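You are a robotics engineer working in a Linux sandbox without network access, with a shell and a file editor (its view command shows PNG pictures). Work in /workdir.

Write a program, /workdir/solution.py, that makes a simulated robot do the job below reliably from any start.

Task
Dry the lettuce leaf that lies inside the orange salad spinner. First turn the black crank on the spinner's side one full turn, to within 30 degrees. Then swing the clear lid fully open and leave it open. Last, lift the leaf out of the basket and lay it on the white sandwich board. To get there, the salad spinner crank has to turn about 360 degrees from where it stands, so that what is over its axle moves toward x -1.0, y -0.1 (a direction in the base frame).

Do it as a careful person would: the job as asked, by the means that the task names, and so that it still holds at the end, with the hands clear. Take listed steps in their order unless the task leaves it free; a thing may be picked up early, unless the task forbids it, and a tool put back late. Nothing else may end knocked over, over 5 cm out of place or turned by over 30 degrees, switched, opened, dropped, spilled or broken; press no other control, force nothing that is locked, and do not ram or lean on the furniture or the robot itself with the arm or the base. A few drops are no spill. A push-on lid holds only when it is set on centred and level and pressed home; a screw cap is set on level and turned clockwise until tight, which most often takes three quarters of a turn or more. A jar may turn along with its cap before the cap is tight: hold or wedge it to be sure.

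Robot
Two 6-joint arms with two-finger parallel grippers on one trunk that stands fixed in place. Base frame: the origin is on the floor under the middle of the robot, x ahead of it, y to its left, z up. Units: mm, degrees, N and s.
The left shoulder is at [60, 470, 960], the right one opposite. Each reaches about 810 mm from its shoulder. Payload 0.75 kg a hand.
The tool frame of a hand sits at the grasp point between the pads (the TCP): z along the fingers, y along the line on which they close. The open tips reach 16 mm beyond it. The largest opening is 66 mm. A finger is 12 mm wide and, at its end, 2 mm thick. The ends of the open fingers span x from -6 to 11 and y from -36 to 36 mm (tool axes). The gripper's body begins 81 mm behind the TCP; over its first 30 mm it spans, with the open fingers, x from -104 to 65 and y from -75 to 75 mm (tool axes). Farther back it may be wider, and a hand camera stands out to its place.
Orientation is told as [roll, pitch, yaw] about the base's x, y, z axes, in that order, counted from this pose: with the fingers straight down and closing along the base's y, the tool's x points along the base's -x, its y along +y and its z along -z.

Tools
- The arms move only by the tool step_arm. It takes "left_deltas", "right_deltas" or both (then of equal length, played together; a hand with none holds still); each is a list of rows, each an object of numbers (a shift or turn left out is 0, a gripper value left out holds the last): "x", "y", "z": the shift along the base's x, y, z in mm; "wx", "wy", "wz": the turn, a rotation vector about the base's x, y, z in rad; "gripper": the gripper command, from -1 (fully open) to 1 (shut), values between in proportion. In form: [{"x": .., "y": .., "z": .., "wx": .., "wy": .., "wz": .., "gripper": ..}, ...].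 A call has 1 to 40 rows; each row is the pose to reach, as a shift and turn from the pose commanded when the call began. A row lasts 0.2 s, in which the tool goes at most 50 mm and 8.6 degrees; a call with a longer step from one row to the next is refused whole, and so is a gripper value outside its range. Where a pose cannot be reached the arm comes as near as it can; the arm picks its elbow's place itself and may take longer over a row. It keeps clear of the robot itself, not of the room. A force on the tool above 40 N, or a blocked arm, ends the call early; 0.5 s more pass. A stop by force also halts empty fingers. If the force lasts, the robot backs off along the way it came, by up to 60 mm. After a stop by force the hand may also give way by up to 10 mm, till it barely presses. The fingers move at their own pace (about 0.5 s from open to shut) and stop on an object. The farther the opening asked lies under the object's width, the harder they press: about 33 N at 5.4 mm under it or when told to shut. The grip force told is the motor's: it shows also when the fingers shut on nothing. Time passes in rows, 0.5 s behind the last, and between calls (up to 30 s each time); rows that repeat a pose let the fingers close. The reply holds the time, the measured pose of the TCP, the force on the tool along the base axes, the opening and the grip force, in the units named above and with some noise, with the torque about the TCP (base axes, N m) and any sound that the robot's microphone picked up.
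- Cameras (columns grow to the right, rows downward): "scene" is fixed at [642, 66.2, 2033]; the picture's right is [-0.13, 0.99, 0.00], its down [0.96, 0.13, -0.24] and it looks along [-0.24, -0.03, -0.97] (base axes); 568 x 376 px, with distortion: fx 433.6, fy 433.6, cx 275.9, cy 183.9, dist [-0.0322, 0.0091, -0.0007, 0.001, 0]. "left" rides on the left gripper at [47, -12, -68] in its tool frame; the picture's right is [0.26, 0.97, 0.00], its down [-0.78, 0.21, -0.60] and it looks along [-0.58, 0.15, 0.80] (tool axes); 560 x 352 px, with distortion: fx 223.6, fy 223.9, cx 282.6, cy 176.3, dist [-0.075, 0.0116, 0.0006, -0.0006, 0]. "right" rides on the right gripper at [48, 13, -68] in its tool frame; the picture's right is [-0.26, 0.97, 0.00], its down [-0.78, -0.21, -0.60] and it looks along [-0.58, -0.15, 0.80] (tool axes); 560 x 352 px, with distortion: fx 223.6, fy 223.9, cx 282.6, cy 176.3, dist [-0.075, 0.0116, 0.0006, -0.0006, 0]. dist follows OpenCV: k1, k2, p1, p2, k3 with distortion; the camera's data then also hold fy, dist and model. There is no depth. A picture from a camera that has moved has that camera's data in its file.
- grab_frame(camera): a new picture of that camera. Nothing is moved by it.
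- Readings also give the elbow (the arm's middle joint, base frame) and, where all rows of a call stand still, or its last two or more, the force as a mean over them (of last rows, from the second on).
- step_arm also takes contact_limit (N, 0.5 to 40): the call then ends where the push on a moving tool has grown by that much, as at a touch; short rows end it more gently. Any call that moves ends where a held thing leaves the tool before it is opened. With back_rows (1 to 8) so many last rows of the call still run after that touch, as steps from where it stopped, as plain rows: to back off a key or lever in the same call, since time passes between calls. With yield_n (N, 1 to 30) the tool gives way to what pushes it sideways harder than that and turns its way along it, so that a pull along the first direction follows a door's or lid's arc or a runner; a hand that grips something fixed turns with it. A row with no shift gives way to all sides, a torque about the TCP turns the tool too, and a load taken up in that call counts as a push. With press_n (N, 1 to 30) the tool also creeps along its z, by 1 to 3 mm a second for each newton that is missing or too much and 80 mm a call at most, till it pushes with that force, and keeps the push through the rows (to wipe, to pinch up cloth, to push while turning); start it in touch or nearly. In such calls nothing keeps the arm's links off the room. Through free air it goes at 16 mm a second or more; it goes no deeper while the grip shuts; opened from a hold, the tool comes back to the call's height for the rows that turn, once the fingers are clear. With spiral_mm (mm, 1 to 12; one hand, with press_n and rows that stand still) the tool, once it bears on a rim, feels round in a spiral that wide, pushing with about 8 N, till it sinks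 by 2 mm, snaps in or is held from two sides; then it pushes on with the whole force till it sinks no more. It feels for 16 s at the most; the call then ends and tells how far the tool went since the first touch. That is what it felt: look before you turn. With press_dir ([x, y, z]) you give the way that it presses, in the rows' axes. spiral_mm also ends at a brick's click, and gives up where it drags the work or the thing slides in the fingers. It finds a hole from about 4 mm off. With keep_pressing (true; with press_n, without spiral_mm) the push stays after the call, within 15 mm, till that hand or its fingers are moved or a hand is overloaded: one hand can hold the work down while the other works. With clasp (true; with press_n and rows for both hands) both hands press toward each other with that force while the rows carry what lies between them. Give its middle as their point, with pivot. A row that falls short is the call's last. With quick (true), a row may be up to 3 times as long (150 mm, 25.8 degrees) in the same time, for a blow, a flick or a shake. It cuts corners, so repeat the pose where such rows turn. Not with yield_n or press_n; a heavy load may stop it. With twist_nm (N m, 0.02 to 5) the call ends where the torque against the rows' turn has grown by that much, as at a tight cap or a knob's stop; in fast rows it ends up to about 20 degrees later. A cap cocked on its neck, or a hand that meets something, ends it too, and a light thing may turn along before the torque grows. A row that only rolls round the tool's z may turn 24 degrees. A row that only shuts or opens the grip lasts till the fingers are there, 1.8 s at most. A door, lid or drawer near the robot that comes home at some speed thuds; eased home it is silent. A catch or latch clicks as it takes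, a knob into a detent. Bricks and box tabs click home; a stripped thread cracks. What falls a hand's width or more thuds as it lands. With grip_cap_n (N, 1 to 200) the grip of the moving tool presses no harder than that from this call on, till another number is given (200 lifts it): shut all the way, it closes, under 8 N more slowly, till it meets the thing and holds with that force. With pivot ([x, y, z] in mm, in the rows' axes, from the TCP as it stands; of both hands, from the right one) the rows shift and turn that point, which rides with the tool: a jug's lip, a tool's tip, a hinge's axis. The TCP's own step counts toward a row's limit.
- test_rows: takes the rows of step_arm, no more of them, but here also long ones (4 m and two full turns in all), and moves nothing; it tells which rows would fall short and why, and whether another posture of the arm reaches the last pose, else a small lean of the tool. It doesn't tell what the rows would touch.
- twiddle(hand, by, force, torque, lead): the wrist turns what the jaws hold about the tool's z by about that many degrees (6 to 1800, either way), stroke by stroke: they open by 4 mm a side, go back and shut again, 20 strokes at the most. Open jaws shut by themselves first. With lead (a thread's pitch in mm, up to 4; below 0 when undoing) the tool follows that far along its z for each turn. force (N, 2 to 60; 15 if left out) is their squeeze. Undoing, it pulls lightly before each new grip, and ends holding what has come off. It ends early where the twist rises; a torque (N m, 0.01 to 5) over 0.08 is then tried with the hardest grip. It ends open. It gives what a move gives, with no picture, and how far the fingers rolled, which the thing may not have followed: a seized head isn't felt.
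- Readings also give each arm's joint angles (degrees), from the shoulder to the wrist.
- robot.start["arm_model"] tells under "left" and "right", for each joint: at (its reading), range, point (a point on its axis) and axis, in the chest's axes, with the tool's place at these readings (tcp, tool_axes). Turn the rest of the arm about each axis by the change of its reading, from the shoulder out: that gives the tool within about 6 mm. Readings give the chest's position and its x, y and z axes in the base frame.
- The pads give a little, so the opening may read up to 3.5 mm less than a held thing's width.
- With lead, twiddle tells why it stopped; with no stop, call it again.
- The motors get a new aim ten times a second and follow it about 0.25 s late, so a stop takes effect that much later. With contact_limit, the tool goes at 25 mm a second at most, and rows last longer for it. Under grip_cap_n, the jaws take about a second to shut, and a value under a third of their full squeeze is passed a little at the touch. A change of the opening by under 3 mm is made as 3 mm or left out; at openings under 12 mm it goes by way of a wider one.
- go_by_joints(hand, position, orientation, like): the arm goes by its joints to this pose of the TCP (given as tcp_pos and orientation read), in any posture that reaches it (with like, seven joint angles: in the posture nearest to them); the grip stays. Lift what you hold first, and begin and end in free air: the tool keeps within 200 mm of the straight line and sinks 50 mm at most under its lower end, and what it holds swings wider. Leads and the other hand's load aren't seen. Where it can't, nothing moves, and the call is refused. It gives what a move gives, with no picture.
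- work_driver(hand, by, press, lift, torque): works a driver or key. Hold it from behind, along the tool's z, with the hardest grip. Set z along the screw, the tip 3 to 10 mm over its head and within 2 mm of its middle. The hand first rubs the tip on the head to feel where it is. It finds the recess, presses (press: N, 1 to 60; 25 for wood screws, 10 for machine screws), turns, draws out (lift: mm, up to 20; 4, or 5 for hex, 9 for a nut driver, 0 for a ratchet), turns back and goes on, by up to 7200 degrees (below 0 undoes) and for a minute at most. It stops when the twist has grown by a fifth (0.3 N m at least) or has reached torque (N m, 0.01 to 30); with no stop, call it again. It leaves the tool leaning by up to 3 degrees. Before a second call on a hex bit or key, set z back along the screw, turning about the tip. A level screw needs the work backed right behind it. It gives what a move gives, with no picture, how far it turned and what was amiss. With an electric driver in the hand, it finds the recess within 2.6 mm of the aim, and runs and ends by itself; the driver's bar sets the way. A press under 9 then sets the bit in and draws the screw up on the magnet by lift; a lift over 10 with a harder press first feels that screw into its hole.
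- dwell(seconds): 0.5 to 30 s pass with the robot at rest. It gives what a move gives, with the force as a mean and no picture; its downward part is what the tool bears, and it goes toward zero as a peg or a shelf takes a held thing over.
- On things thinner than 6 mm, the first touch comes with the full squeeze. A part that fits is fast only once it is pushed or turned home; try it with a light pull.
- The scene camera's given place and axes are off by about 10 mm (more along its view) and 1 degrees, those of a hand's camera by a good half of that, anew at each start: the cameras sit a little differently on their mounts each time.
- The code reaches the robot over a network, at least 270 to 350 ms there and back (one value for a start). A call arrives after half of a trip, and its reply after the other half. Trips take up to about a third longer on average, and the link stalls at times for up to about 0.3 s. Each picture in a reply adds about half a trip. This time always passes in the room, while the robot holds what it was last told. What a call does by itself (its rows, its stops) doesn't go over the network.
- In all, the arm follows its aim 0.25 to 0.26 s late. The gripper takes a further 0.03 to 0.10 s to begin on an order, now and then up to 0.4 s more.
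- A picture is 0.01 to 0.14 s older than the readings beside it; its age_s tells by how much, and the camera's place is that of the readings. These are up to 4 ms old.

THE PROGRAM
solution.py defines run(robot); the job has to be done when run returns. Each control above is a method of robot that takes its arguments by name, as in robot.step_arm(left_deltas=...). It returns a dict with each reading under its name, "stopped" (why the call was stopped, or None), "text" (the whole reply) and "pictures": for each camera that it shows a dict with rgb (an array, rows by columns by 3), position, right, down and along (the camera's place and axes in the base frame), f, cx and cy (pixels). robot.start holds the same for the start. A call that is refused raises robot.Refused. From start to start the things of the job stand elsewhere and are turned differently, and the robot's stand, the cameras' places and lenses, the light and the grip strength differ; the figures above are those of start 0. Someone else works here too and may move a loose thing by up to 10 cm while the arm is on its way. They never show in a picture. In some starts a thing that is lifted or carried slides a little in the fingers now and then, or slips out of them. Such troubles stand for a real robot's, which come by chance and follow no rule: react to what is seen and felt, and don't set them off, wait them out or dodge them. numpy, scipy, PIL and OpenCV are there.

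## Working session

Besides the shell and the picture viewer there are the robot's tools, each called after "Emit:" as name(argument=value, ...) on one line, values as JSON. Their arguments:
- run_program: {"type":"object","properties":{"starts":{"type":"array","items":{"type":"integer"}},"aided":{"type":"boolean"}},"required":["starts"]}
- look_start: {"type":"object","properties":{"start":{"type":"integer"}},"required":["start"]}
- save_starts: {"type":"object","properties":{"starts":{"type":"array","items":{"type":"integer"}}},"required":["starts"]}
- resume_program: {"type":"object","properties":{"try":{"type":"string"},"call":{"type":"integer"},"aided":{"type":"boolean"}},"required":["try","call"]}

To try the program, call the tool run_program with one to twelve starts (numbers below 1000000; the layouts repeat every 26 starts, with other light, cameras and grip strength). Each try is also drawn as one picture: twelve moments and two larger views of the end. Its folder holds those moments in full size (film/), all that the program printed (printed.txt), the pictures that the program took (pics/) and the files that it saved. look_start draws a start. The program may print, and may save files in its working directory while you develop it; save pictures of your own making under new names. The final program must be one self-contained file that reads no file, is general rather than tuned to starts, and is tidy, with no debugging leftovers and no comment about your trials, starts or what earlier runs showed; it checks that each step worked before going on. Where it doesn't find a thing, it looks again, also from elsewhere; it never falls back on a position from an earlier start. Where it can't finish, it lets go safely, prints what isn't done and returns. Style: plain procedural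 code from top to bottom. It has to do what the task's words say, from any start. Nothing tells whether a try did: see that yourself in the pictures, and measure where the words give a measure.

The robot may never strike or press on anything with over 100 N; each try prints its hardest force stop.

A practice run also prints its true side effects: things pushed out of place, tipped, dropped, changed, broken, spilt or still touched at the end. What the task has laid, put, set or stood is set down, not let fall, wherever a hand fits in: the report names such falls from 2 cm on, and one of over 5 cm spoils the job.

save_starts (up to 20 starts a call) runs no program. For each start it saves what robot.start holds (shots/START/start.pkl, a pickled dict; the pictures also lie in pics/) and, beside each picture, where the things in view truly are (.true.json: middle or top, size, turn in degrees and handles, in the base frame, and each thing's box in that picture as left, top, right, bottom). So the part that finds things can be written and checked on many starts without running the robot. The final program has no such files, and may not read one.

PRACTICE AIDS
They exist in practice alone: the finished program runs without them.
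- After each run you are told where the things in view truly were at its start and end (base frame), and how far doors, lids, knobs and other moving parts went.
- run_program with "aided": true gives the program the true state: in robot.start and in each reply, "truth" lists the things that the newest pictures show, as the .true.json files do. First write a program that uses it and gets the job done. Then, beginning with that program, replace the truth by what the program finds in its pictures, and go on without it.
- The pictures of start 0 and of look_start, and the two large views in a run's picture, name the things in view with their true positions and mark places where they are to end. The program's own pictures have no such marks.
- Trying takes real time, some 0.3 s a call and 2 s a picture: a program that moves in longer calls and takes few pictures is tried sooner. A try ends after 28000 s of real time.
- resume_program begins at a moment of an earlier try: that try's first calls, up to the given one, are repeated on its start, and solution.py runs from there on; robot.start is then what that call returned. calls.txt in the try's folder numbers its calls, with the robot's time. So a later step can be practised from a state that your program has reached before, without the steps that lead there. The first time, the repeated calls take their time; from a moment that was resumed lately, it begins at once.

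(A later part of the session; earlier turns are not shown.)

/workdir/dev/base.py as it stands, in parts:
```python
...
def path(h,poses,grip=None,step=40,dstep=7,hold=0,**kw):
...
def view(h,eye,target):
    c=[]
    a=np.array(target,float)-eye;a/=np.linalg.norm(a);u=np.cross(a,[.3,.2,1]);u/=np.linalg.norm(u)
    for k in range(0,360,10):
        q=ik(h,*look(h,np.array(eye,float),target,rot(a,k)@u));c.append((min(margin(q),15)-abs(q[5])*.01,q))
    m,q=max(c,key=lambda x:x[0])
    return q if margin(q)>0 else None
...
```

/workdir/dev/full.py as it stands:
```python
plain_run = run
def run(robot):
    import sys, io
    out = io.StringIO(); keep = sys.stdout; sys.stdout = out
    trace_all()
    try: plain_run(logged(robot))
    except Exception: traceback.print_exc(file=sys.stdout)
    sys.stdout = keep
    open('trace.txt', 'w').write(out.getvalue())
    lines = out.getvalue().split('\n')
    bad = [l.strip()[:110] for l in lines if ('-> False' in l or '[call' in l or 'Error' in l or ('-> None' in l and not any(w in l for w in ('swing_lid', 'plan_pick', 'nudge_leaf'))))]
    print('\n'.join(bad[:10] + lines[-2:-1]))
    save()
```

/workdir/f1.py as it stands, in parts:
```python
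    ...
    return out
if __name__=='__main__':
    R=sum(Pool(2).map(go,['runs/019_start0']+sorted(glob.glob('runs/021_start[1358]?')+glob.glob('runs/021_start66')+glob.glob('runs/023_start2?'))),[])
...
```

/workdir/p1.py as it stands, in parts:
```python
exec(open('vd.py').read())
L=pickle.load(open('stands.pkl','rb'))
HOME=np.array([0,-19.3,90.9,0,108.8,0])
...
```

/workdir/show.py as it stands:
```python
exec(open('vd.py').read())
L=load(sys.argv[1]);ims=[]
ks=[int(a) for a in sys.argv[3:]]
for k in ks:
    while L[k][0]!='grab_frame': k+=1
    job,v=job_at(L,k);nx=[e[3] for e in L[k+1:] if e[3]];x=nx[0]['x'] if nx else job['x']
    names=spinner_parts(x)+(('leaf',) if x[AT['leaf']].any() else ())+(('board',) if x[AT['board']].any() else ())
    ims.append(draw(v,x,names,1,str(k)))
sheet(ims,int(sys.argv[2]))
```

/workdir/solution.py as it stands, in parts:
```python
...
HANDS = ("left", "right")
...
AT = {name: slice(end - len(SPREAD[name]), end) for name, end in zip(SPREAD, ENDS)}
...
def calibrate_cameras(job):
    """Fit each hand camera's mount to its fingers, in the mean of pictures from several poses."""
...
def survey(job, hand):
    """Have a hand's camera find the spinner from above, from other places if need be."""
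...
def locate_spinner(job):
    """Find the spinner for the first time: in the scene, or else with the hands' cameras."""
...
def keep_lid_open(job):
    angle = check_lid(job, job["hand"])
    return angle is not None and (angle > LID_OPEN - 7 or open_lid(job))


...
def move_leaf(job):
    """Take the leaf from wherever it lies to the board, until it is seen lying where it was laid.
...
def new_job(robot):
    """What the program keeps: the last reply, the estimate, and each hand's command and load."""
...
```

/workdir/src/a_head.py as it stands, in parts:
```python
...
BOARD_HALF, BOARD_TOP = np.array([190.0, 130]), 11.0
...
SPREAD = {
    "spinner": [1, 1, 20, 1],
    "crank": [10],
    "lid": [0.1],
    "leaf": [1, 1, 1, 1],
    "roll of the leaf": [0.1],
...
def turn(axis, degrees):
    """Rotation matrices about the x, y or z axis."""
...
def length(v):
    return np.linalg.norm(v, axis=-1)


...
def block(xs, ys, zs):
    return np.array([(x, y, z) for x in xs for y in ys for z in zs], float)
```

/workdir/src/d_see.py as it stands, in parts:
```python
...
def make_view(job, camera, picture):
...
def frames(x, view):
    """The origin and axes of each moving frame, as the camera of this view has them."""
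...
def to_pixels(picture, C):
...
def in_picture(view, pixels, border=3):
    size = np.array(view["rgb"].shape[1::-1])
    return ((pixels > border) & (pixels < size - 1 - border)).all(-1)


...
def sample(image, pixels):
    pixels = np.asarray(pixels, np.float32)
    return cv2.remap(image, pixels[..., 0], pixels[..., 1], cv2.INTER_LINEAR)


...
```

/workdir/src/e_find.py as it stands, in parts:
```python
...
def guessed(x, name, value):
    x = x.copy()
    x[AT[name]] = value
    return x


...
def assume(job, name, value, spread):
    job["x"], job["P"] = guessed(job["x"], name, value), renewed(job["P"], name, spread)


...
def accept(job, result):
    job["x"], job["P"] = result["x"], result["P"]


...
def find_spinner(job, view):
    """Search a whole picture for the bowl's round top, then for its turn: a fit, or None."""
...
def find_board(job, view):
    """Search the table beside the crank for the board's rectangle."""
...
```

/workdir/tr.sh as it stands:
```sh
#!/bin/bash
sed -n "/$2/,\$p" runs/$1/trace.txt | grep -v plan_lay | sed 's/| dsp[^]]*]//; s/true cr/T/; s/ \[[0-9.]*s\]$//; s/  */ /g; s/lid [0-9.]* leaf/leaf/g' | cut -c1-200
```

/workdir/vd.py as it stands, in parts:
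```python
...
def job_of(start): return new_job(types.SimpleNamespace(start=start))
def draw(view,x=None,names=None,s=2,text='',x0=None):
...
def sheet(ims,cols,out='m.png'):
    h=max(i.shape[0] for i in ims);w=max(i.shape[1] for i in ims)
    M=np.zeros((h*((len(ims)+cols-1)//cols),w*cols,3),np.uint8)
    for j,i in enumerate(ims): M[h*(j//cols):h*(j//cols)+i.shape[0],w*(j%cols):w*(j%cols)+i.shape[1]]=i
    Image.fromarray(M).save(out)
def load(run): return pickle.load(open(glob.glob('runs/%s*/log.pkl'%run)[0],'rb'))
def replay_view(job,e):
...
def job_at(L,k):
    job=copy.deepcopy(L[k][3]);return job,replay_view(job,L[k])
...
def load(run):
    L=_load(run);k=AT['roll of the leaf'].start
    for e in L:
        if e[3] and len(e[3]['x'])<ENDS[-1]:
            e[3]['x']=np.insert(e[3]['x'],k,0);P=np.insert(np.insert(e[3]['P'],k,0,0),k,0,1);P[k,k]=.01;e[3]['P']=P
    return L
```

View /workdir/m.png

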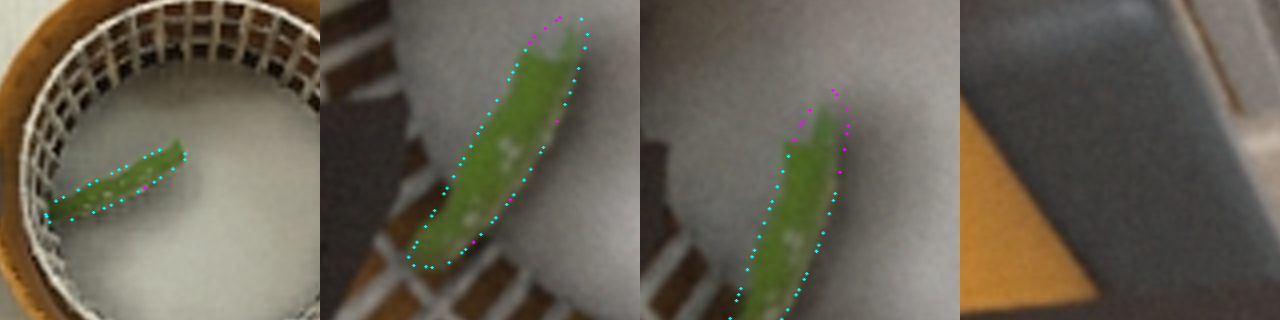

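```bash
cd /workdir && cat > dev/res.py <<'E'
def run(robot):
    robot.start = dict(robot.start, pictures={h: robot.grab_frame(camera=h)['pictures'][h] for h in HANDS})
    job = new_job(robot)
    job['x'][AT['lid']] = 100
    print(locate_spinner(job) and calibrate_cameras(job) and survey(job, 'left') and move_leaf(job) and keep_lid_open(job))
E
cat src/*.py dev/log.py dev/res.py dev/full.py > solution.py; sed -n '100,106p' runs/019_start0/calls.txt | cut -c1-100
```

```text
100 226.9 s step_arm
101 231.5 s step_arm
102 235.1 s step_arm
103 235.4 s grab_frame
104 240.2 s step_arm
105 240.5 s grab_frame
106 242.3 s step_arm
```

Emit:
resume_program(try="019_start0", call=102, aided=true)

```text
start 0: the program ran to its end; ended at 760 s after 209 calls; force stops 0; side effects: none; picture: runs/024_start0/film.png
truly, at the start (base frame, mm): salad spinner crank middle [491.0, -107.0, 934.0], turned to -0.0 degrees (shut 0.0, open 360.0); salad spinner lid middle [466.0, 101.0, 926.0], turned to -0.0 degrees (shut 0.0, open 100.0); lettuce leaf middle [475.0, 46.0, 776.0], turned 6.0 degrees; board top [523.0, -229.0, 757.0], turned 7.0 degrees; tomato middle [289.0, 294.0, 771.0], turned 6.0 degrees
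truly, at the end (base frame, mm): salad spinner crank middle [492.0, -112.0, 934.0], turned to 365.0 degrees (shut 0.0, open 360.0); salad spinner lid middle [649.0, 123.0, 1090.0], turned to 100.0 degrees (shut 0.0, open 100.0); lettuce leaf middle [528.0, -227.0, 764.0], turned 13.0 degrees; board top [523.0, -229.0, 757.0], turned 7.0 degrees; tomato middle [289.0, 294.0, 771.0], turned 6.0 degrees
truly, parts that move: salad spinner crank turns from 0 (shut) to 360 (open) degrees: -0 at the start, -0 to 365 on the way, 365 at the end; salad spinner lid turns from 0 (shut) to 100 (open) degrees: -0 at the start, -0 to 100 on the way, 100 at the end; salad spinner basket turns from 0 (shut) to 360 (open) degrees: -0 at the start, -0 to 1825.2 on the way, 1825.2 at the end
#21 t274 find_leaf(scene,0.7) -> False  cr 3.4 lid 100.0 | dsp [-7.  -6.1 -3.2  1.3] true cr 364.5 lid 100.0 [
#23 t278 find_leaf(left,0.7) -> False  cr 3.6 lid 100.0 | dsp [ -6.8 -12.   -1.3   1.9] true cr 364.5 lid 100.
#23 t278 find_leaf(scene,0.7) -> False  cr 3.6 lid 100.0 | dsp [ -6.8 -12.   -1.3   1.9] true cr 364.5 lid 100
#23 t278 overlook(left,330,58,2) -> False   [0.0s]
#25 t281 find_leaf(left,0.7) -> False  cr 3.5 lid 100.0 | dsp [ -6.6 -12.1  -0.9   1.9] true cr 364.5 lid 100.
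#25 t281 find_leaf(left,0.7) -> False  cr 3.5 lid 100.0 | dsp [ -6.6 -12.1  -0.9   1.9] true cr 364.5 lid 100.
#25 t281 find_leaf(scene,0.7) -> False  cr 3.5 lid 100.0 | dsp [ -6.6 -12.1  -0.9   1.9] true cr 364.5 lid 100
#25 t281 overlook(left,330,50,4) -> False   [0.0s]
#25 t281 find_leaf(left,0.5,True) -> False  cr 3.5 lid 100.0 | dsp [ -6.6 -12.1  -0.9   1.9] true cr 364.5 lid
#25 t281 find_leaf(left,0.5,True) -> False  cr 3.5 lid 100.0 | dsp [ -6.6 -12.1  -0.9   1.9] true cr 364.5 lid
True
```

```bash
cd /workdir && ./tr.sh 024_start0 'find_leaf' | grep -E 'find_leaf.*True|plan_pick\([1-9]|straddle|nudge|pick_leaf|lay_leaf|call|survey' | grep -v 'False cr' | sed 's/cr [0-9.-]* leaf//; s/T [0-9.]* leaf/T/' | cut -c1-150; grep -o '\[[0-9.]*s\]' runs/024_start0/trace.txt | tr -d '[]s' | sort -n | tail -5
```

```text
 #25 t281 find_leaf(left,0.5,False) -> True  [-12.8 -52.2 53.1 292.6] T [ -4.5 -59.9 53. 27.7 90. ]
 #36 t311 nudge_leaf(left) -> None 
 #39 t319 find_leaf(scene,0.7) -> True  [ 25.4 -39.5 30. 284.7] T [ 25.5 -41.1 30. 104.7 0. ]
 #39 t319 plan_pick(1) -> None 
 #39 t319 plan_nudge() -> left [[ 34.7 -87.2 42.5]
 #50 t353 nudge_leaf(left) -> None 
 #53 t362 find_leaf(scene,0.7) -> True  [ 20.7 -20.4 30. 286.4] T [ 20.4 -21.1 30. 106.7 0. ]
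 #53 t362 plan_pick(2) -> 70.58 left [ 0. 0. -22.5] 
 #59 t374 find_leaf(left) -> True  [ 17.3 -26.7 30.2 281.3] T [ 20.4 -21.1 30. 106.7 0. ]
 #61 t377 find_leaf(left) -> True  [ 17.7 -27.4 30.2 281.5] T [ 20.4 -21.1 30. 106.7 0. ]
 #63 t382 straddle_leaf(left) -> True 
 #66 t390 pick_leaf(left) -> True 
 #72 t421 lay_leaf(left) -> False 
 #74 t425 find_leaf(scene,0.7) -> True  [ 20.2 -21.1 30. 286.6] T [ 20.2 -22.1 30. 106.7 0. ]
 #74 t425 plan_pick(3) -> 68.99 left [ 0. 0. -22.5] 
 #80 t438 find_leaf(left) -> True  [ 16.8 -27.9 30.2 281.1] T [ 20.2 -22.1 30. 106.7 0. ]
 #82 t440 find_leaf(left) -> True  [ 17. -28.6 30.2 281.5] T [ 20.2 -22.1 30. 106.7 0. ]
 #85 t445 find_leaf(left) -> True  [ 16.7 -29. 30.2 281.7] T [ 20.2 -22.1 30. 106.7 0. ]
 #87 t449 straddle_leaf(left) -> True 
 #90 t458 pick_leaf(left) -> True 
 #96 t489 lay_leaf(left) -> False 
 #98 t493 find_leaf(scene,0.7) -> True  [ 17. -19.7 30.1 287. ] T [ 19.4 -21. 30. 107.7 0. ]
 #98 t493 plan_pick(4) -> 72.7 left [ 0. 0. -22.5] 
 #104 t505 find_leaf(left) -> True  [ 16.3 -27.9 30.1 282.7] T [ 19.4 -21. 30. 107.7 0. ]
 #106 t508 find_leaf(left) -> True  [ 16.4 -27.8 30.2 282.3] T [ 19.4 -21. 30. 107.7 0. ]
 #108 t513 straddle_leaf(left) -> True 
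 #111 t520 pick_leaf(left) -> True 
 [call 114] stopped in row 6 (left hand): the held thing left the tool; the commanded pose is now the measured one
 #114 t533 lay_leaf(left) -> False 
 #119 t542 find_leaf(scene,0.7) -> True  [-144.2 -181.3 7. 311.3] T [-142.4 -180.2 15. 132.7 9. ]
 #119 t542 plan_nudge() -> right [[-114.5 -160.4 21.9]
 #123 t558 survey(right) -> True 
 #126 t563 find_leaf(scene,0.7) -> True  [-144.2 -181.2 7. 310.8] T [-142.4 -180.2 15. 132.7 9. ]
 #126 t563 plan_nudge() -> right [[-114.3 -160.6 21.9]
 #137 t598 nudge_leaf(right) -> None 
 #140 t606 find_leaf(scene,0.7) -> True  [-160.3 -201.2 18. 310.6] T [-161.5 -199.6 18. 131.7 0. ]
 #140 t606 plan_pick(7) -> 141.53 right [0. 0. 0.] 
 #146 t615 straddle_leaf(right) -> False 
 #148 t618 pick_leaf(right) -> False 
 #150 t622 find_leaf(scene,0.7) -> True  [-160.4 -201.2 18. 310.4] T [-161.5 -199.6 18. 131.7 0. ]
 #150 t622 plan_pick(8) -> 139.2 right [ 0. 180. 0.] 
 #156 t635 find_leaf(right) -> True  [-162.7 -196.6 18.2 312.1] T [-161.5 -199.6 18. 131.7 0. ]
 #158 t638 straddle_leaf(right) -> False 
 #160 t642 pick_leaf(right) -> False 
 #162 t649 find_leaf(scene,0.7) -> True  [-160.3 -201.2 18. 310.6] T [-161.5 -199.6 18. 131.7 0. ]
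 #162 t649 plan_pick(9) -> 142.07 right [ 0. 180. 0.] 
 #168 t662 find_leaf(right) -> True  [-162.8 -197. 18.1 312.5] T [-161.5 -199.6 18. 131.7 0. ]
 #170 t665 straddle_leaf(right) -> False 
 #172 t669 pick_leaf(right) -> False 
 #174 t675 find_leaf(scene,0.7) -> True  [-160.4 -201.3 18. 310.4] T [-161.5 -199.6 18. 131.7 0. ]
 #174 t675 plan_nudge() -> right [[-197.1 -154.7 34. ]
 #185 t707 nudge_leaf(right) -> None 
 #188 t713 find_leaf(scene,0.7) -> True  [-139.7 -227.3 18. 311.6] T [-141.2 -226.9 18. 131.7 0. ]
 #188 t713 plan_pick(11) -> 142.57 right [ 0. 0. 22.5] 
 #194 t723 find_leaf(right) -> True  [-143.7 -224. 18.2 311.3] T [-141.2 -226.9 18. 131.7 0. ]
 #196 t726 find_leaf(right) -> True  [-143.8 -224.2 18.1 310.8] T [-141.2 -226.9 18. 131.7 0. ]
 #198 t730 straddle_leaf(right) -> True 
 #201 t735 pick_leaf(right) -> True 
 #206 t752 lay_leaf(right) -> True 
 #208 t757 find_leaf(scene,0.7) -> True  [ 16.8 -326.2 18. 273.5] T [ 14.7 -328.6 18. 94.7 0. ]
5.2
8.0
9.2
9.4
83.8
```

```bash
cd /workdir && f() { ./tr.sh 024_start0 "$1" | head -$2 | sed 's/cr [0-9.-]* leaf//; s/T [0-9.]* leaf/T/' | cut -c1-150; }; f '#66 t390 pick' 12; f '#111 t520 pick' 8; f '#140 t606 plan_pick' 10; f '#150 t622 plan_pick' 12; python3 show.py 024_start0 3 119 146 156 158 168 170
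```

```text
 #66 t390 pick_leaf(left) -> True 
 #66 t390 plan_carry(left) -> (30, 6) 
 #67 t397 carry_leaf(left) -> True 
 #68 t397 find_board(scene) -> True [ 9.2 -329. 11. -0.8]
 #68 t397 plan_carry(left) -> (30, 6) 
 #69 t406 carry_leaf(left) -> True 
 #70 t414 glide(left,5) -> True at [ 16.4 -24.4 42.6] F [-3.0, 1.7, 5.1]
 #71 t416 set_grip(left,66.0) -> 65.8 at [ 17.5 -24.6 41.9] F [4.5, -2.7, 4.9]
 #72 t421 glide(left,8) -> True at [-16.4 -29.7 229.7] F [1.0, 0.6, -8.6]
 #72 t421 set_down(left) -> True 
 #72 t421 lay_leaf(left) -> False 
 #73 t425 travel(left) -> True 
 #111 t520 pick_leaf(left) -> True 
 #111 t520 plan_carry(left) -> (30, 6) 
 #112 t528 carry_leaf(left) -> True 
 #113 t528 find_board(scene) -> True [ 10.3 -330. 11. -0.9]
 #113 t528 plan_carry(left) -> (30, 6) 
 [call 114] stopped in row 6 (left hand): the held thing left the tool; the commanded pose is now the measured one
 #114 t533 carry_leaf(left) -> False 
 #114 t533 lay_leaf(left) -> False 
 #140 t606 plan_pick(7) -> 141.53 right [0. 0. 0.] 
 #141 t612 travel(right) -> True 
 #142 t612 track(scene) -> knob 13/13 stem 3/4 hing 2/16 gear 5/11 hand 17/18 open 49/50  [-160.4 -201.2 18. 310.6] T [-161.5 -199.6 18. 131.7 0. ]
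 #143 t612 track(right) -> None  [-160.4 -201.2 18. 310.6] T [-161.5 -199.6 18. 131.7 0. ]
 #144 t614 glide(right) -> True at [-159.7 -203.9 86.2] F [-7.1, -8.9, 2.0]
 #144 t614 reach_top(right) -> True 
 #145 t615 glide(right,12.0) -> True at [-159.9 -204.9 57.5] F [2.6, 2.7, 5.7]
 #146 t615 find_leaf(right) -> False  [-160.4 -201.2 18. 310.6] T [-161.5 -199.6 18. 131.7 0. ]
 #146 t615 straddle_leaf(right) -> False 
 #147 t617 glide(right,5) -> True at [-159.9 -204.9 57.2] F [2.8, 3.3, 5.5]
 #150 t622 plan_pick(8) -> 139.2 right [ 0. 180. 0.] 
 #151 t632 travel(right) -> True 
 #152 t632 track(scene) -> knob 13/13 stem 2/4 hing 2/16 gear 5/11 hand 16/18 open 49/50  [-160.4 -201.2 18. 310.4] T [-161.5 -199.6 18. 131.7 0. ]
 #153 t632 track(right) -> gear 14/15  [-160.4 -201.3 18. 310.4] T [-161.5 -199.6 18. 131.7 0. ]
 #154 t634 glide(right) -> True at [-162.9 -198.8 87. ] F [0.6, -1.9, 4.1]
 #154 t634 reach_top(right) -> True 
 #155 t635 glide(right,12.0) -> True at [-162.6 -197.8 57.6] F [3.8, 1.7, 5.7]
 #156 t635 find_leaf(right) -> True  [-162.7 -196.6 18.2 312.1] T [-161.5 -199.6 18. 131.7 0. ]
 #157 t638 glide(right,3) -> True at [-166.4 -195.3 46. ] F [-5.1, -6.9, 4.9]
 #158 t638 find_leaf(right) -> False  [-162.7 -196.6 18.2 312.1] T [-161.5 -199.6 18. 131.7 0. ]
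 #158 t638 straddle_leaf(right) -> False 
 #159 t640 glide(right,5) -> True at [-164.6 -193.5 57.6] F [-2.0, -1.1, -9.4]
```

View /workdir/m.png

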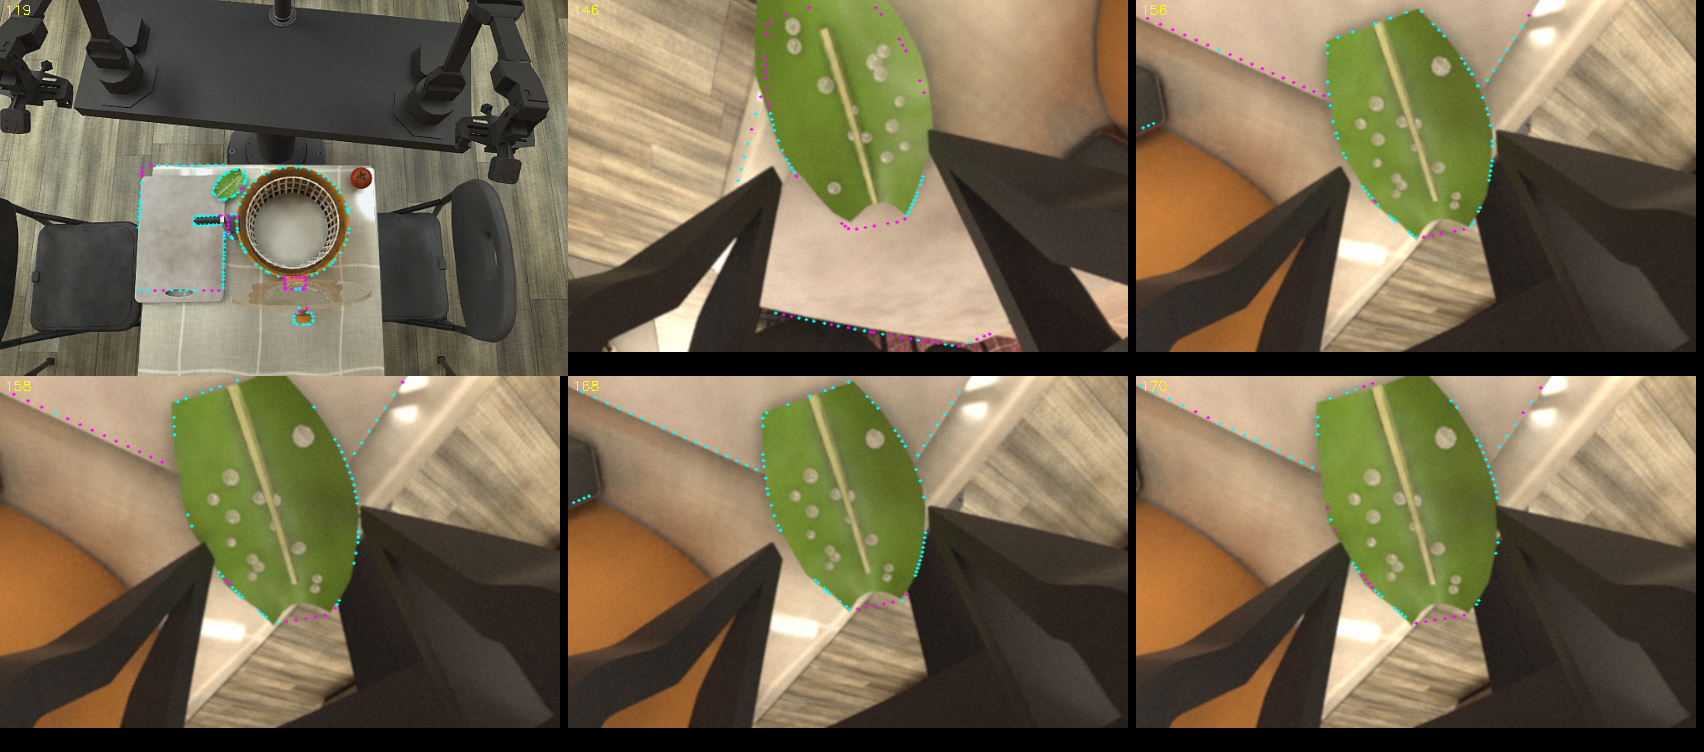

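```bash
cd /workdir && cat > b1.py <<'E'
exec(open('vd.py').read())
from multiprocessing import Pool
import os
S=pickle.load(open('stands.pkl','rb'))
def prep(i):
    st=pickle.load(open('shots/%d/start.pkl'%i,'rb'));job=job_of(st);v=make_view(job,'scene',st['pictures']['scene'])
    f='shots/%d/sp.pkl'%i
    if not os.path.exists(f):
        r=find_spinner(job,v);pickle.dump(r,open(f,'wb'))
    r=pickle.load(open(f,'rb'))
    if r: accept(job,r)
    return job,v,r
def go(i):
    job,v,r=prep(i)
    if not r: return i,None,None,None
    t=time.time();ok=find_board(job,v);b=job['x'][AT['board']];e=np.r_[b[:2]-S[i]['board'][:2],(b[3]-S[i]['byaw']+90)%180-90]
    im=draw(v,job['x'],('board',),1,'');o,A=frames(job['x'],v)['spinner'];c=to_pixels(v['picture'],o+A@S[i]['board']).astype(int)
    im=np.pad(im,((100,100),(100,100),(0,0)))[c[1]:c[1]+200,c[0]:c[0]+200].copy();cv2.putText(im,str(i),(4,14),0,.45,(255,255,0))
    return i,ok,e,im,time.time()-t
if __name__=='__main__':
    R=Pool(2).map(go,range(99));bad=[r for r in R if not r[1] or length(r[2][:2])>10]
    for r in bad: print(r[:3])
    print(np.percentile([length(r[2][:2]) for r in R if r[1]],[50,90]),R[0][4])
    if bad: sheet([r[3] for r in bad if r[3] is not None],6)
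E
export OMP_NUM_THREADS=1 OPENBLAS_NUM_THREADS=1; python3 b1.py; grep -h find_board runs/02[0-3]*/trace.txt | wc -l; for d in runs/02[0-3]*; do echo $d $(grep find_board $d/trace.txt | sed 's/.*-> //; s/True *\[ *//' | awk '{printf "%d\n",$1}' | sort -n | sed -n '1p;$p'); done | tr '\n' ';'
```

```text
(0, True, array([-33.1,  -1.8,  -0.2]))
(29, True, array([-10.3,  -2.9,   0.6]))
(78, True, array([-33. ,  -1.8,  -1.4]))
[3.4 8.6] 1.183241844177246
104
runs/020_start0 -15 16;runs/020_start14 -19 -19;runs/020_start34;runs/020_start5;runs/021_start10 -22 -22;runs/021_start16 -19 -18;runs/021_start2 -18 -1;runs/021_start25 -21 -20;runs/021_start34 -22 19;runs/021_start5 104 105;runs/021_start66 -16 -16;runs/021_start86 21 22;runs/022_start11 -20 -20;runs/022_start12 -21 -21;runs/022_start18 -18 -17;runs/022_start19 -20 -18;runs/022_start2 -19 -2;runs/022_start4 75 76;runs/022_start7 17 18;runs/022_start8 22 25;runs/023_start1 -7 -4;runs/023_start20 -20 -19;runs/023_start21 -124 -21;runs/023_start22 -19 -19;runs/023_start23 -19 -18;runs/023_start24 -21 -19;
```

View /workdir/m.png

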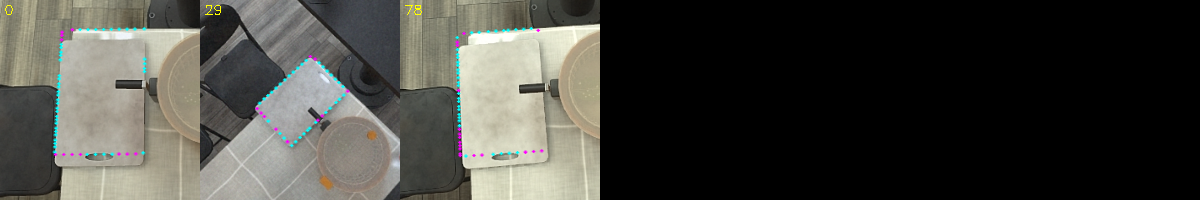

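```bash
cd /workdir && cat > b2.py <<'E'
exec(open('b1.py').read().split('def go')[0])
import re
if not os.path.exists('boards.pkl'):
    V=[]
    for i in range(99):
        job,v,r=prep(i);V.append((str(i),job['x'],v,np.r_[S[i]['board'],S[i]['byaw']]))
    for d in sorted(glob.glob('runs/02[0-4]*')):
        L=load(d[5:]+'/../'+d[5:]+'/.'*0) if 0 else None
        L=pickle.load(open(d+'/log.pkl','rb'));_load=lambda r:L;L=load(0);i=int(d.split('start')[1]);tr=open(d+'/trace.txt').read()
        for m in re.finditer(r'#(\d+) t\d+ find_board',tr):
            job,v=job_at(L,int(m[1]));V.append((d[5:].replace('start','')+'#'+m[1],guessed(job['x'],'board',0),v,np.r_[S[i]['board'],S[i]['byaw']]))
    for e in V: e[2].pop('tones');e[2]['rgb']=e[2]['rgb'].astype(np.float16)
    pickle.dump(V,open('boards.pkl','wb'))
V=pickle.load(open('boards.pkl','rb'))
exec(open('newboard.py').read())
def go(j):
    n,x,v,true=V[j];job={'x':x,'P':np.eye(len(x))};v=dict(v,rgb=v['rgb'].astype(np.float32))
    t=time.time();ok=find_board(job,v);b=job['x'][AT['board']];e=np.r_[b[:2]-true[:2],(b[3]-true[3]+90)%180-90];t=time.time()-t
    im=np.array(v['picture']['rgb'],np.uint8);o,A=frames(job['x'],v)['spinner'];c=to_pixels(v['picture'],o+A@true[:3]).astype(int).clip(0,[567,375])
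    cv2.polylines(im,[to_pixels(v['picture'],o+(b[:3]+block((-190,190),(-130,130),(0,))[[0,1,3,2]]@turn('z',b[3]).T)@A.T).round().astype(int)],True,(255,0,255))
    im=np.pad(im,((100,100),(100,100),(0,0)))[c[1]:c[1]+200,c[0]:c[0]+200].copy();cv2.putText(im,n,(4,14),0,.45,(255,255,0))
    return n,ok,e,im,t,INFO.copy()
if __name__=='__main__':
    R=Pool(2).map(go,range(len(V)));bad=[r for r in R if not r[1] or length(r[2][:2])>12]
    for r in bad[:14]: print(r[0],r[1],r[2],r[5])
    print(len(bad),'of',len(R),np.percentile([length(r[2][:2]) for r in R if r[1]],[50,90]),R[0][4])
    I=np.array([r[5] for r in R if length(r[2][:2])<=12]);print('score',np.percentile(I[:,0],[0,3,50])*100,'lead',np.percentile(I[:,0]-I[:,1],[0,3,10,50])*100,'false',np.percentile(I[:,2],[50,90,100])*100)
    if bad: sheet([r[3] for r in bad[:18]],6)
E
cat > newboard.py <<'E'
INFO=[0,0,0]
C0=float(os.environ.get('C0',.02));W=float(os.environ.get('W',1.0))
BESIDE = np.array([20.0, -350, BOARD_TOP])
def seen_at(x, view, image, points):
    """An image's values at a grid of points in the spinner's frame, and which are in view."""
    origin, axes = frames(x, view)["spinner"]
    pixels = to_pixels(view["picture"], origin + points @ axes.T)
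    return sample(image, pixels), in_picture(view, pixels)


def find_board(job, view):
    """Search the table beside the crank for four straight sides around a plain, pale face."""
    x, cell = job["x"], 5
    grid = np.moveaxis(np.mgrid[-420:421:cell, -280:281:cell, 0:1][..., 0], 0, -1)
    long, wide = (BOARD_HALF / cell).astype(int)
    places, scores = [], []
    for angle in np.arange(-30, 31, 1.5):
        points = BESIDE + grid @ turn("z", angle).T
        colour, seen = seen_at(x, view, np.log(view["rgb"] + 12), points)
        sides, clutter = [], 0
        for axis, half, piece, whole in ((0, long, (13, 1), (2 * wide - 15, 1)),
                                         (1, wide, (1, 13), (1, 2 * long - 15))):
            slope = np.gradient(colour, axis=axis)
            steady, rough = length(cv2.blur(slope, piece)), length(cv2.blur(abs(np.gradient(colour, axis=1 - axis)), piece))
            edge = steady**2 / (steady**2 + (2 * rough)**2 + C0**2) * seen
            sides += [np.roll(cv2.blur(edge, whole), shift, axis) for shift in (-half, half)]
            clutter += cv2.blur(edge, (2 * wide - 5, 2 * long - 5))
        bright = colour.mean(2)
        dark = cv2.blur(1.0 * (bright < np.percentile(bright, 80) - 0.45), (2 * wide - 1, 2 * long - 1))
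        score = np.sqrt(np.maximum(sides, 0)).mean(0) - W * clutter - 0.5 * dark
        inner = np.s_[long:-long, wide:-wide]
        scores.append(score[inner].ravel())
        places.append(np.c_[points[inner].reshape(-1, 3), np.full(len(scores[-1]), angle)])
    places, scores = np.vstack(places), np.hstack(scores)
    k = scores.argmax()
    INFO[:] = [round(float(v),2) for v in (scores[k], scores[length(places - places[k]) > 15].max(), scores[abs(places - places[k])[:,:2].min(1) > 15].max())]
    assume(job, "board", places[k], SPREAD["board"])
    return True
E
export OMP_NUM_THREADS=1 OPENBLAS_NUM_THREADS=1; python3 b2.py
```

```text
30 True [14.9  2.   0. ] [0.72, 0.7, 0.46]
58 True [-14.9  -3.5   1.4] [0.72, 0.71, 0.44]
021_5#103 True [103.6  -2.7   2.2] [0.45, 0.41, 0.3]
022_4#107 True [146.1   7.7   2.8] [0.6, 0.56, 0.35]
023_21#200 True [230.7  14.8   4.6] [0.44, 0.42, 0.42]
023_21#226 True [226.5  14.5   3.1] [0.38, 0.36, 0.35]
023_21#228 True [230.7  14.8   4.6] [0.45, 0.39, 0.35]
023_21#230 True [226.5  14.5   3.1] [0.38, 0.36, 0.35]
023_24#185 True [-35.8  -1.6   1.5] [0.36, 0.31, 0.22]
9 of 220 [ 3.8 10.2] 0.2990715503692627
score [42.  50.3 72. ] lead [ 0.  2.  4. 15.] false [41. 47. 56.]
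```

View /workdir/m.png

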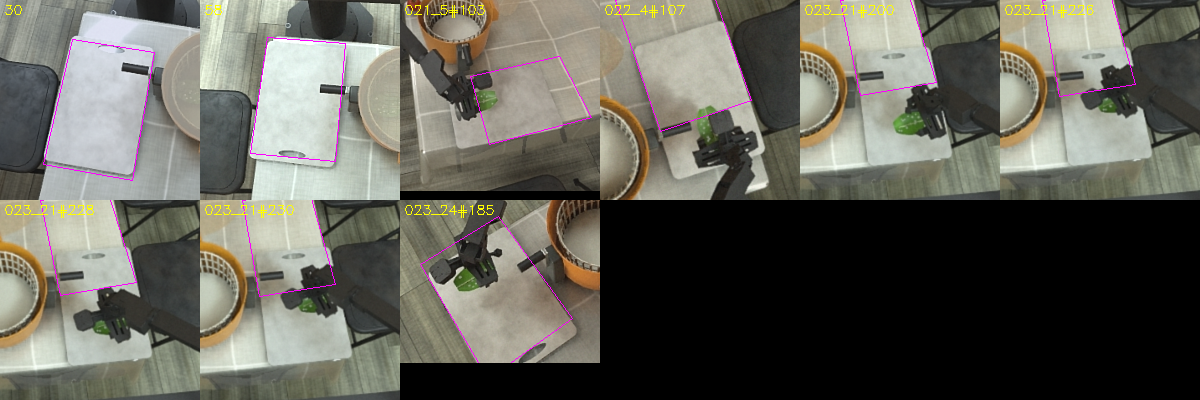

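```bash
cd /workdir && python3 - <<'E'
s=open('newboard.py').read()
s=s.replace('''        sides, clutter = [], 0
''','''        sides, clutter = [], 0
        bright = colour.min(2)
        pale = cv2.erode(1.0 * (bright > np.percentile(bright, 80) - 0.45), np.ones((5, 5)))
''')
s=s.replace("clutter += cv2.blur(edge, (2 * wide - 5, 2 * long - 5))","clutter += edge * pale")
s=s.replace('''        bright = colour.mean(2)
        dark = cv2.blur(1.0 * (bright < np.percentile(bright, 80) - 0.45), (2 * wide - 1, 2 * long - 1))
''','')
s=s.replace("- W * clutter - 0.5 * dark","+ cv2.blur(D * (pale - 1) - W * clutter, (2 * wide - 7, 2 * long - 21))")
s="D=float(os.environ.get('D',.1))\n"+s
open('newboard.py','w').write(s)
E
export OMP_NUM_THREADS=1 OPENBLAS_NUM_THREADS=1; for v in "D=0.1" "D=0" "C0=0.01" "C0=0.005" "W=0.5 C0=0.01"; do echo $v; env $v python3 b2.py; done
```

```text
D=0.1
30 True [14.9  2.   0. ] [0.77, 0.74, 0.55]
31 True [13.5 -0.3 -0.8] [0.78, 0.76, 0.57]
58 True [-14.9  -3.5   1.4] [0.76, 0.76, 0.57]
78 True [-35.   -1.3  -1.3] [0.73, 0.7, 0.58]
023_21#88 True [-106.7   -0.4    0.1] [0.69, 0.68, 0.51]
023_21#130 True [-106.7   -0.4    0.1] [0.68, 0.68, 0.51]
023_21#156 True [-106.7   -0.4    0.1] [0.63, 0.63, 0.52]
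023_21#198 True [-106.7   -0.4    0.1] [0.68, 0.65, 0.53]
023_21#200 True [-111.1   -1.5   -1.4] [0.65, 0.65, 0.5]
023_21#226 True [-106.7   -0.4    0.1] [0.65, 0.63, 0.48]
023_21#228 True [-111.1   -1.5   -1.4] [0.65, 0.65, 0.52]
023_21#230 True [-106.7   -0.4    0.1] [0.64, 0.63, 0.49]
023_24#185 True [-39.6  -2.5  -1.5] [0.55, 0.48, 0.48]
024_0#92 True [-44.4   4.9  -2.8] [0.66, 0.66, 0.45]
15 of 220 [ 3.7 10.2] 0.2816941738128662
score [59.  64.1 78. ] lead [ 0.  1.  2. 11.] false [52. 58. 64.]
D=0
21 True [-106.7   -0.4    0.1] [0.69, 0.69, 0.5]
30 True [14.9  2.   0. ] [0.77, 0.75, 0.55]
31 True [13.5 -0.3 -0.8] [0.78, 0.76, 0.57]
58 True [-14.9  -3.5   1.4] [0.77, 0.76, 0.59]
78 True [-35.   -1.3  -1.3] [0.74, 0.71, 0.58]
023_21#88 True [-106.7   -0.4    0.1] [0.71, 0.69, 0.53]
023_21#106 True [-106.7   -0.4    0.1] [0.7, 0.69, 0.52]
023_21#116 True [-106.7   -0.4    0.1] [0.7, 0.69, 0.52]
023_21#130 True [-106.7   -0.4    0.1] [0.7, 0.68, 0.53]
023_21#150 True [-106.7   -0.4    0.1] [0.66, 0.65, 0.54]
023_21#156 True [-106.7   -0.4    0.1] [0.66, 0.65, 0.55]
023_21#181 True [-106.7   -0.4    0.1] [0.7, 0.69, 0.54]
023_21#198 True [-106.7   -0.4    0.1] [0.71, 0.69, 0.57]
023_21#200 True [-111.1   -1.5   -1.4] [0.71, 0.69, 0.56]
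23 of 220 [ 3.9 13.7] 0.28101396560668945
score [63.  66.9 79. ] lead [ 0.  1.  2. 11.] false [54. 63. 70.]
C0=0.01
30 True [14.9  2.   0. ] [0.71, 0.7, 0.51]
31 True [13.5 -0.3 -0.8] [0.73, 0.71, 0.53]
78 True [-35.   -1.3  -1.3] [0.68, 0.65, 0.54]
83 True [12.9  1.6  0.5] [0.68, 0.65, 0.52]
023_21#198 True [-106.7   -0.4    0.1] [0.64, 0.64, 0.52]
023_21#200 True [-111.1   -1.5   -1.4] [0.64, 0.64, 0.5]
023_24#185 True [-39.6  -2.5  -1.5] [0.53, 0.47, 0.47]
024_0#68 True [-44.4   4.9  -2.8] [0.64, 0.63, 0.45]
024_0#92 True [-44.4   4.9  -2.8] [0.63, 0.62, 0.46]
024_0#113 True [-40.    3.7  -1.3] [0.64, 0.63, 0.44]
10 of 220 [ 3.4 10.2] 0.2871367931365967
score [57. 61. 73.] lead [ 0.  0.  1. 10.] false [49. 56. 61.]
C0=0.005
30 True [14.9  2.   0. ] [0.69, 0.67, 0.49]
31 True [13.5 -0.3 -0.8] [0.7, 0.68, 0.51]
78 True [-35.   -1.3  -1.3] [0.66, 0.63, 0.53]
83 True [12.9  1.6  0.5] [0.66, 0.63, 0.51]
023_24#185 True [-39.6  -2.5  -1.5] [0.53, 0.47, 0.47]
024_0#68 True [-44.4   4.9  -2.8] [0.62, 0.62, 0.44]
024_0#92 True [-44.4   4.9  -2.8] [0.62, 0.6, 0.46]
024_0#113 True [-40.    3.7  -1.3] [0.63, 0.62, 0.44]
024_0#150 True [-44.4   4.9  -2.8] [0.65, 0.65, 0.45]
9 of 220 [3.4 8.4] 0.27875399589538574
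score [55. 59. 70.] lead [ 0.  0.  1. 10.] false [48. 56. 61.]
W=0.5 C0=0.01
30 True [14.9  2.   0. ] [0.82, 0.8, 0.62]
31 True [13.5 -0.3 -0.8] [0.83, 0.81, 0.63]
78 True [-35.   -1.3  -1.3] [0.79, 0.77, 0.66]
83 True [12.9  1.6  0.5] [0.8, 0.77, 0.62]
023_21#198 True [-106.7   -0.4    0.1] [0.73, 0.72, 0.61]
023_21#226 True [-106.7   -0.4    0.1] [0.69, 0.68, 0.57]
023_24#185 True [-39.6  -2.5  -1.5] [0.62, 0.55, 0.55]
024_0#92 True [-44.4   4.9  -2.8] [0.73, 0.73, 0.53]
8 of 220 [ 3.4 10.2] 0.26262712478637695
score [66. 71. 83.] lead [ 0.  1.  2. 11.] false [58. 64. 69.]
```

```bash
cd /workdir && cat > newboard.py <<'E'
INFO=[0,0,0]
C0=float(os.environ.get('C0',.007));W=float(os.environ.get('W',1.0));D=float(os.environ.get('D',.5));LL=int(os.environ.get('LL',5))
BESIDE = np.array([20.0, -350, BOARD_TOP])
def seen_at(x, view, image, points):
    """An image's values at a grid of points in the spinner's frame; 0 outside the picture."""
    origin, axes = frames(x, view)["spinner"]
    return sample(image, to_pixels(view["picture"], origin + points @ axes.T))


def free_of_arms(x, view):
    """An image that is 0 where an arm may show, and 1 elsewhere."""
    free = np.ones(view["rgb"].shape[:2], np.float32)
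    origin, axes = frames(x, view)["base"]
    for centres, radii in view["arms"]:
        for C, radius in zip(origin + centres @ axes.T, radii + 20):
            if C[2] > 2 * radius:
                middle = to_pixels(view["picture"], C).astype(int).tolist()
                cv2.circle(free, middle, int(radius * view["picture"]["f"] / C[2]) + 1, 0, -1)
    return free


def find_board(job, view):
    """Search the table beside the crank for four straight sides around a plain, pale face."""
    x, cell = job["x"], 5
    image = np.dstack([np.log(view["rgb"] + 12), free_of_arms(x, view)])
    grid = np.moveaxis(np.mgrid[-420:421:cell, -280:281:cell, 0:1][..., 0], 0, -1)
    long, wide = (BOARD_HALF / cell).astype(int)
    places, scores = [], []
    for angle in np.arange(-30, 31, 1.5):
        points = BESIDE + grid @ turn("z", angle).T
        top = seen_at(x, view, image, points)
        colour, seen = top[..., :3], top[..., 3]
        bright = colour.mean(2)
        flaws = D * (bright < np.percentile(bright, 80) - 0.45) * seen
        slopes, score = np.gradient(colour, axis=(0, 1)), 0
        for axis, half, piece, whole in ((0, long, (13, 1), (2 * wide - 15, 1)),
                                         (1, wide, (1, 13), (1, 2 * long - 15))):
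            steady = length(cv2.blur(slopes[axis], piece))
            rough = length(cv2.blur(abs(slopes[1 - axis]), piece))
            edge = steady**2 / (steady**2 + 4 * rough**2 + C0**2) * seen
            side = np.sqrt(abs(cv2.blur(edge + 0.4 * (1 - seen), whole)))
            score += (np.roll(side, half, axis) + np.roll(side, -half, axis)) / 4
            flaws += W * edge
        score -= cv2.blur(flaws, (2 * wide - 5, 2 * long - LL))
        inner = np.s_[long:-long, wide:-wide]
        scores.append(score[inner].ravel())
        places.append(np.c_[points[inner].reshape(-1, 3), np.full(len(scores[-1]), angle)])
    places, scores = np.vstack(places), np.hstack(scores)
    k = scores.argmax()
    INFO[:] = [round(float(v),2) for v in (scores[k], scores[length(places - places[k]) > 15].max(), scores[abs(places - places[k])[:,:2].min(1) > 15].max())]
    assume(job, "board", places[k], SPREAD["board"])
    return True
E
export OMP_NUM_THREADS=1 OPENBLAS_NUM_THREADS=1; for v in "D=0.5" "D=1" "LL=9" "W=0.5" "W=2 D=1" ; do echo $v; env $v python3 b2.py; done
```

```text
D=0.5
30 True [14.9  2.   0. ] [0.66, 0.65, 0.44]
83 True [12.9  1.6  0.5] [0.63, 0.61, 0.42]
023_24#117 True [ 280.9 -156.1    4.5] [0.59, 0.58, 0.58]
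023_24#163 True [ 280.9 -156.1    4.5] [0.59, 0.58, 0.58]
023_24#185 True [-34.6  -2.6  -1.5] [0.6, 0.59, 0.59]
023_24#191 True [ 280.9 -156.1    4.5] [0.59, 0.58, 0.58]
6 of 220 [4.2 8.4] 0.2117304801940918
score [52. 58. 67.] lead [ 0.  2.  4. 13.] false [42. 51. 59.]
D=1
30 True [14.9  2.   0. ] [0.65, 0.64, 0.43]
83 True [12.9  1.6  0.5] [0.62, 0.6, 0.4]
023_24#117 True [ 280.9 -156.1    4.5] [0.59, 0.58, 0.58]
023_24#140 True [ 280.9 -156.1    4.5] [0.59, 0.58, 0.58]
023_24#163 True [ 280.9 -156.1    4.5] [0.59, 0.58, 0.58]
023_24#185 True [-34.6  -2.6  -1.5] [0.59, 0.59, 0.59]
023_24#191 True [ 280.9 -156.1    4.5] [0.59, 0.58, 0.58]
7 of 220 [ 4.3 10.2] 0.19965887069702148
score [49. 55. 66.] lead [ 0.  2.  4. 14.] false [41.  49.8 59. ]
LL=9
30 True [14.9  2.   0. ] [0.67, 0.65, 0.44]
31 True [13.5 -0.3 -0.8] [0.69, 0.66, 0.46]
56 True [14.9  2.   0. ] [0.67, 0.65, 0.46]
58 True [-14.4  -2.7  -0.1] [0.66, 0.66, 0.41]
78 True [-35.   -1.3  -1.3] [0.61, 0.6, 0.47]
83 True [12.9  1.6  0.5] [0.65, 0.61, 0.42]
023_24#117 True [ 280.9 -156.1    4.5] [0.59, 0.58, 0.58]
023_24#140 True [ 280.9 -156.1    4.5] [0.59, 0.59, 0.58]
023_24#163 True [ 280.9 -156.1    4.5] [0.59, 0.58, 0.58]
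023_24#185 True [-34.6  -2.6  -1.5] [0.6, 0.59, 0.59]
023_24#191 True [ 280.9 -156.1    4.5] [0.59, 0.58, 0.58]
11 of 220 [ 4.1 10.2] 0.21013426780700684
score [51. 58. 67.] lead [ 0.   2.   3.8 12. ] false [42. 51. 59.]
W=0.5
30 True [14.9  2.   0. ] [0.79, 0.78, 0.58]
78 True [-35.   -1.3  -1.3] [0.74, 0.74, 0.62]
83 True [12.9  1.6  0.5] [0.77, 0.74, 0.57]
3 of 220 [3.6 7.7] 0.19934821128845215
score [66.  69.5 80. ] lead [ 0.  2.  3. 12.] false [56. 61. 66.]
W=2 D=1
2 True [ 284.5 -100.9   18.4] [0.4, 0.39, 0.39]
13 True [-124.4 -214.9   25.6] [0.46, 0.44, 0.41]
24 True [ 290.5 -136.8    9. ] [0.57, 0.57, 0.56]
58 True [-14.4  -2.7  -0.1] [0.4, 0.4, 0.11]
62 True [-143.6 -215.2   16.6] [0.5, 0.48, 0.47]
73 True [ 264.3 -181.4   -1.4] [0.57, 0.57, 0.57]
91 True [-160.5 -157.    16.6] [0.47, 0.47, 0.47]
021_10#92 True [-168.3 -182.     4.6] [0.43, 0.41, 0.41]
021_2#87 True [ 284.5 -100.9   18.4] [0.4, 0.4, 0.39]
021_2#120 True [ 270.  -141.5    9.4] [0.4, 0.4, 0.4]
021_25#84 True [-175.7  -12.1    4.6] [0.43, 0.41, 0.34]
021_25#100 True [-176.5 -192.8    4.6] [0.44, 0.41, 0.4]
021_25#105 True [-180.7  -12.5    4.6] [0.35, 0.34, 0.29]
022_2#86 True [ 267.  -148.     7.9] [0.41, 0.41, 0.41]
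22 of 220 [ 4.8 11.8] 0.24604129791259766
score [19.  25.7 42. ] lead [ 1.  1.  4. 15.] false [15.  32.3 46. ]
```

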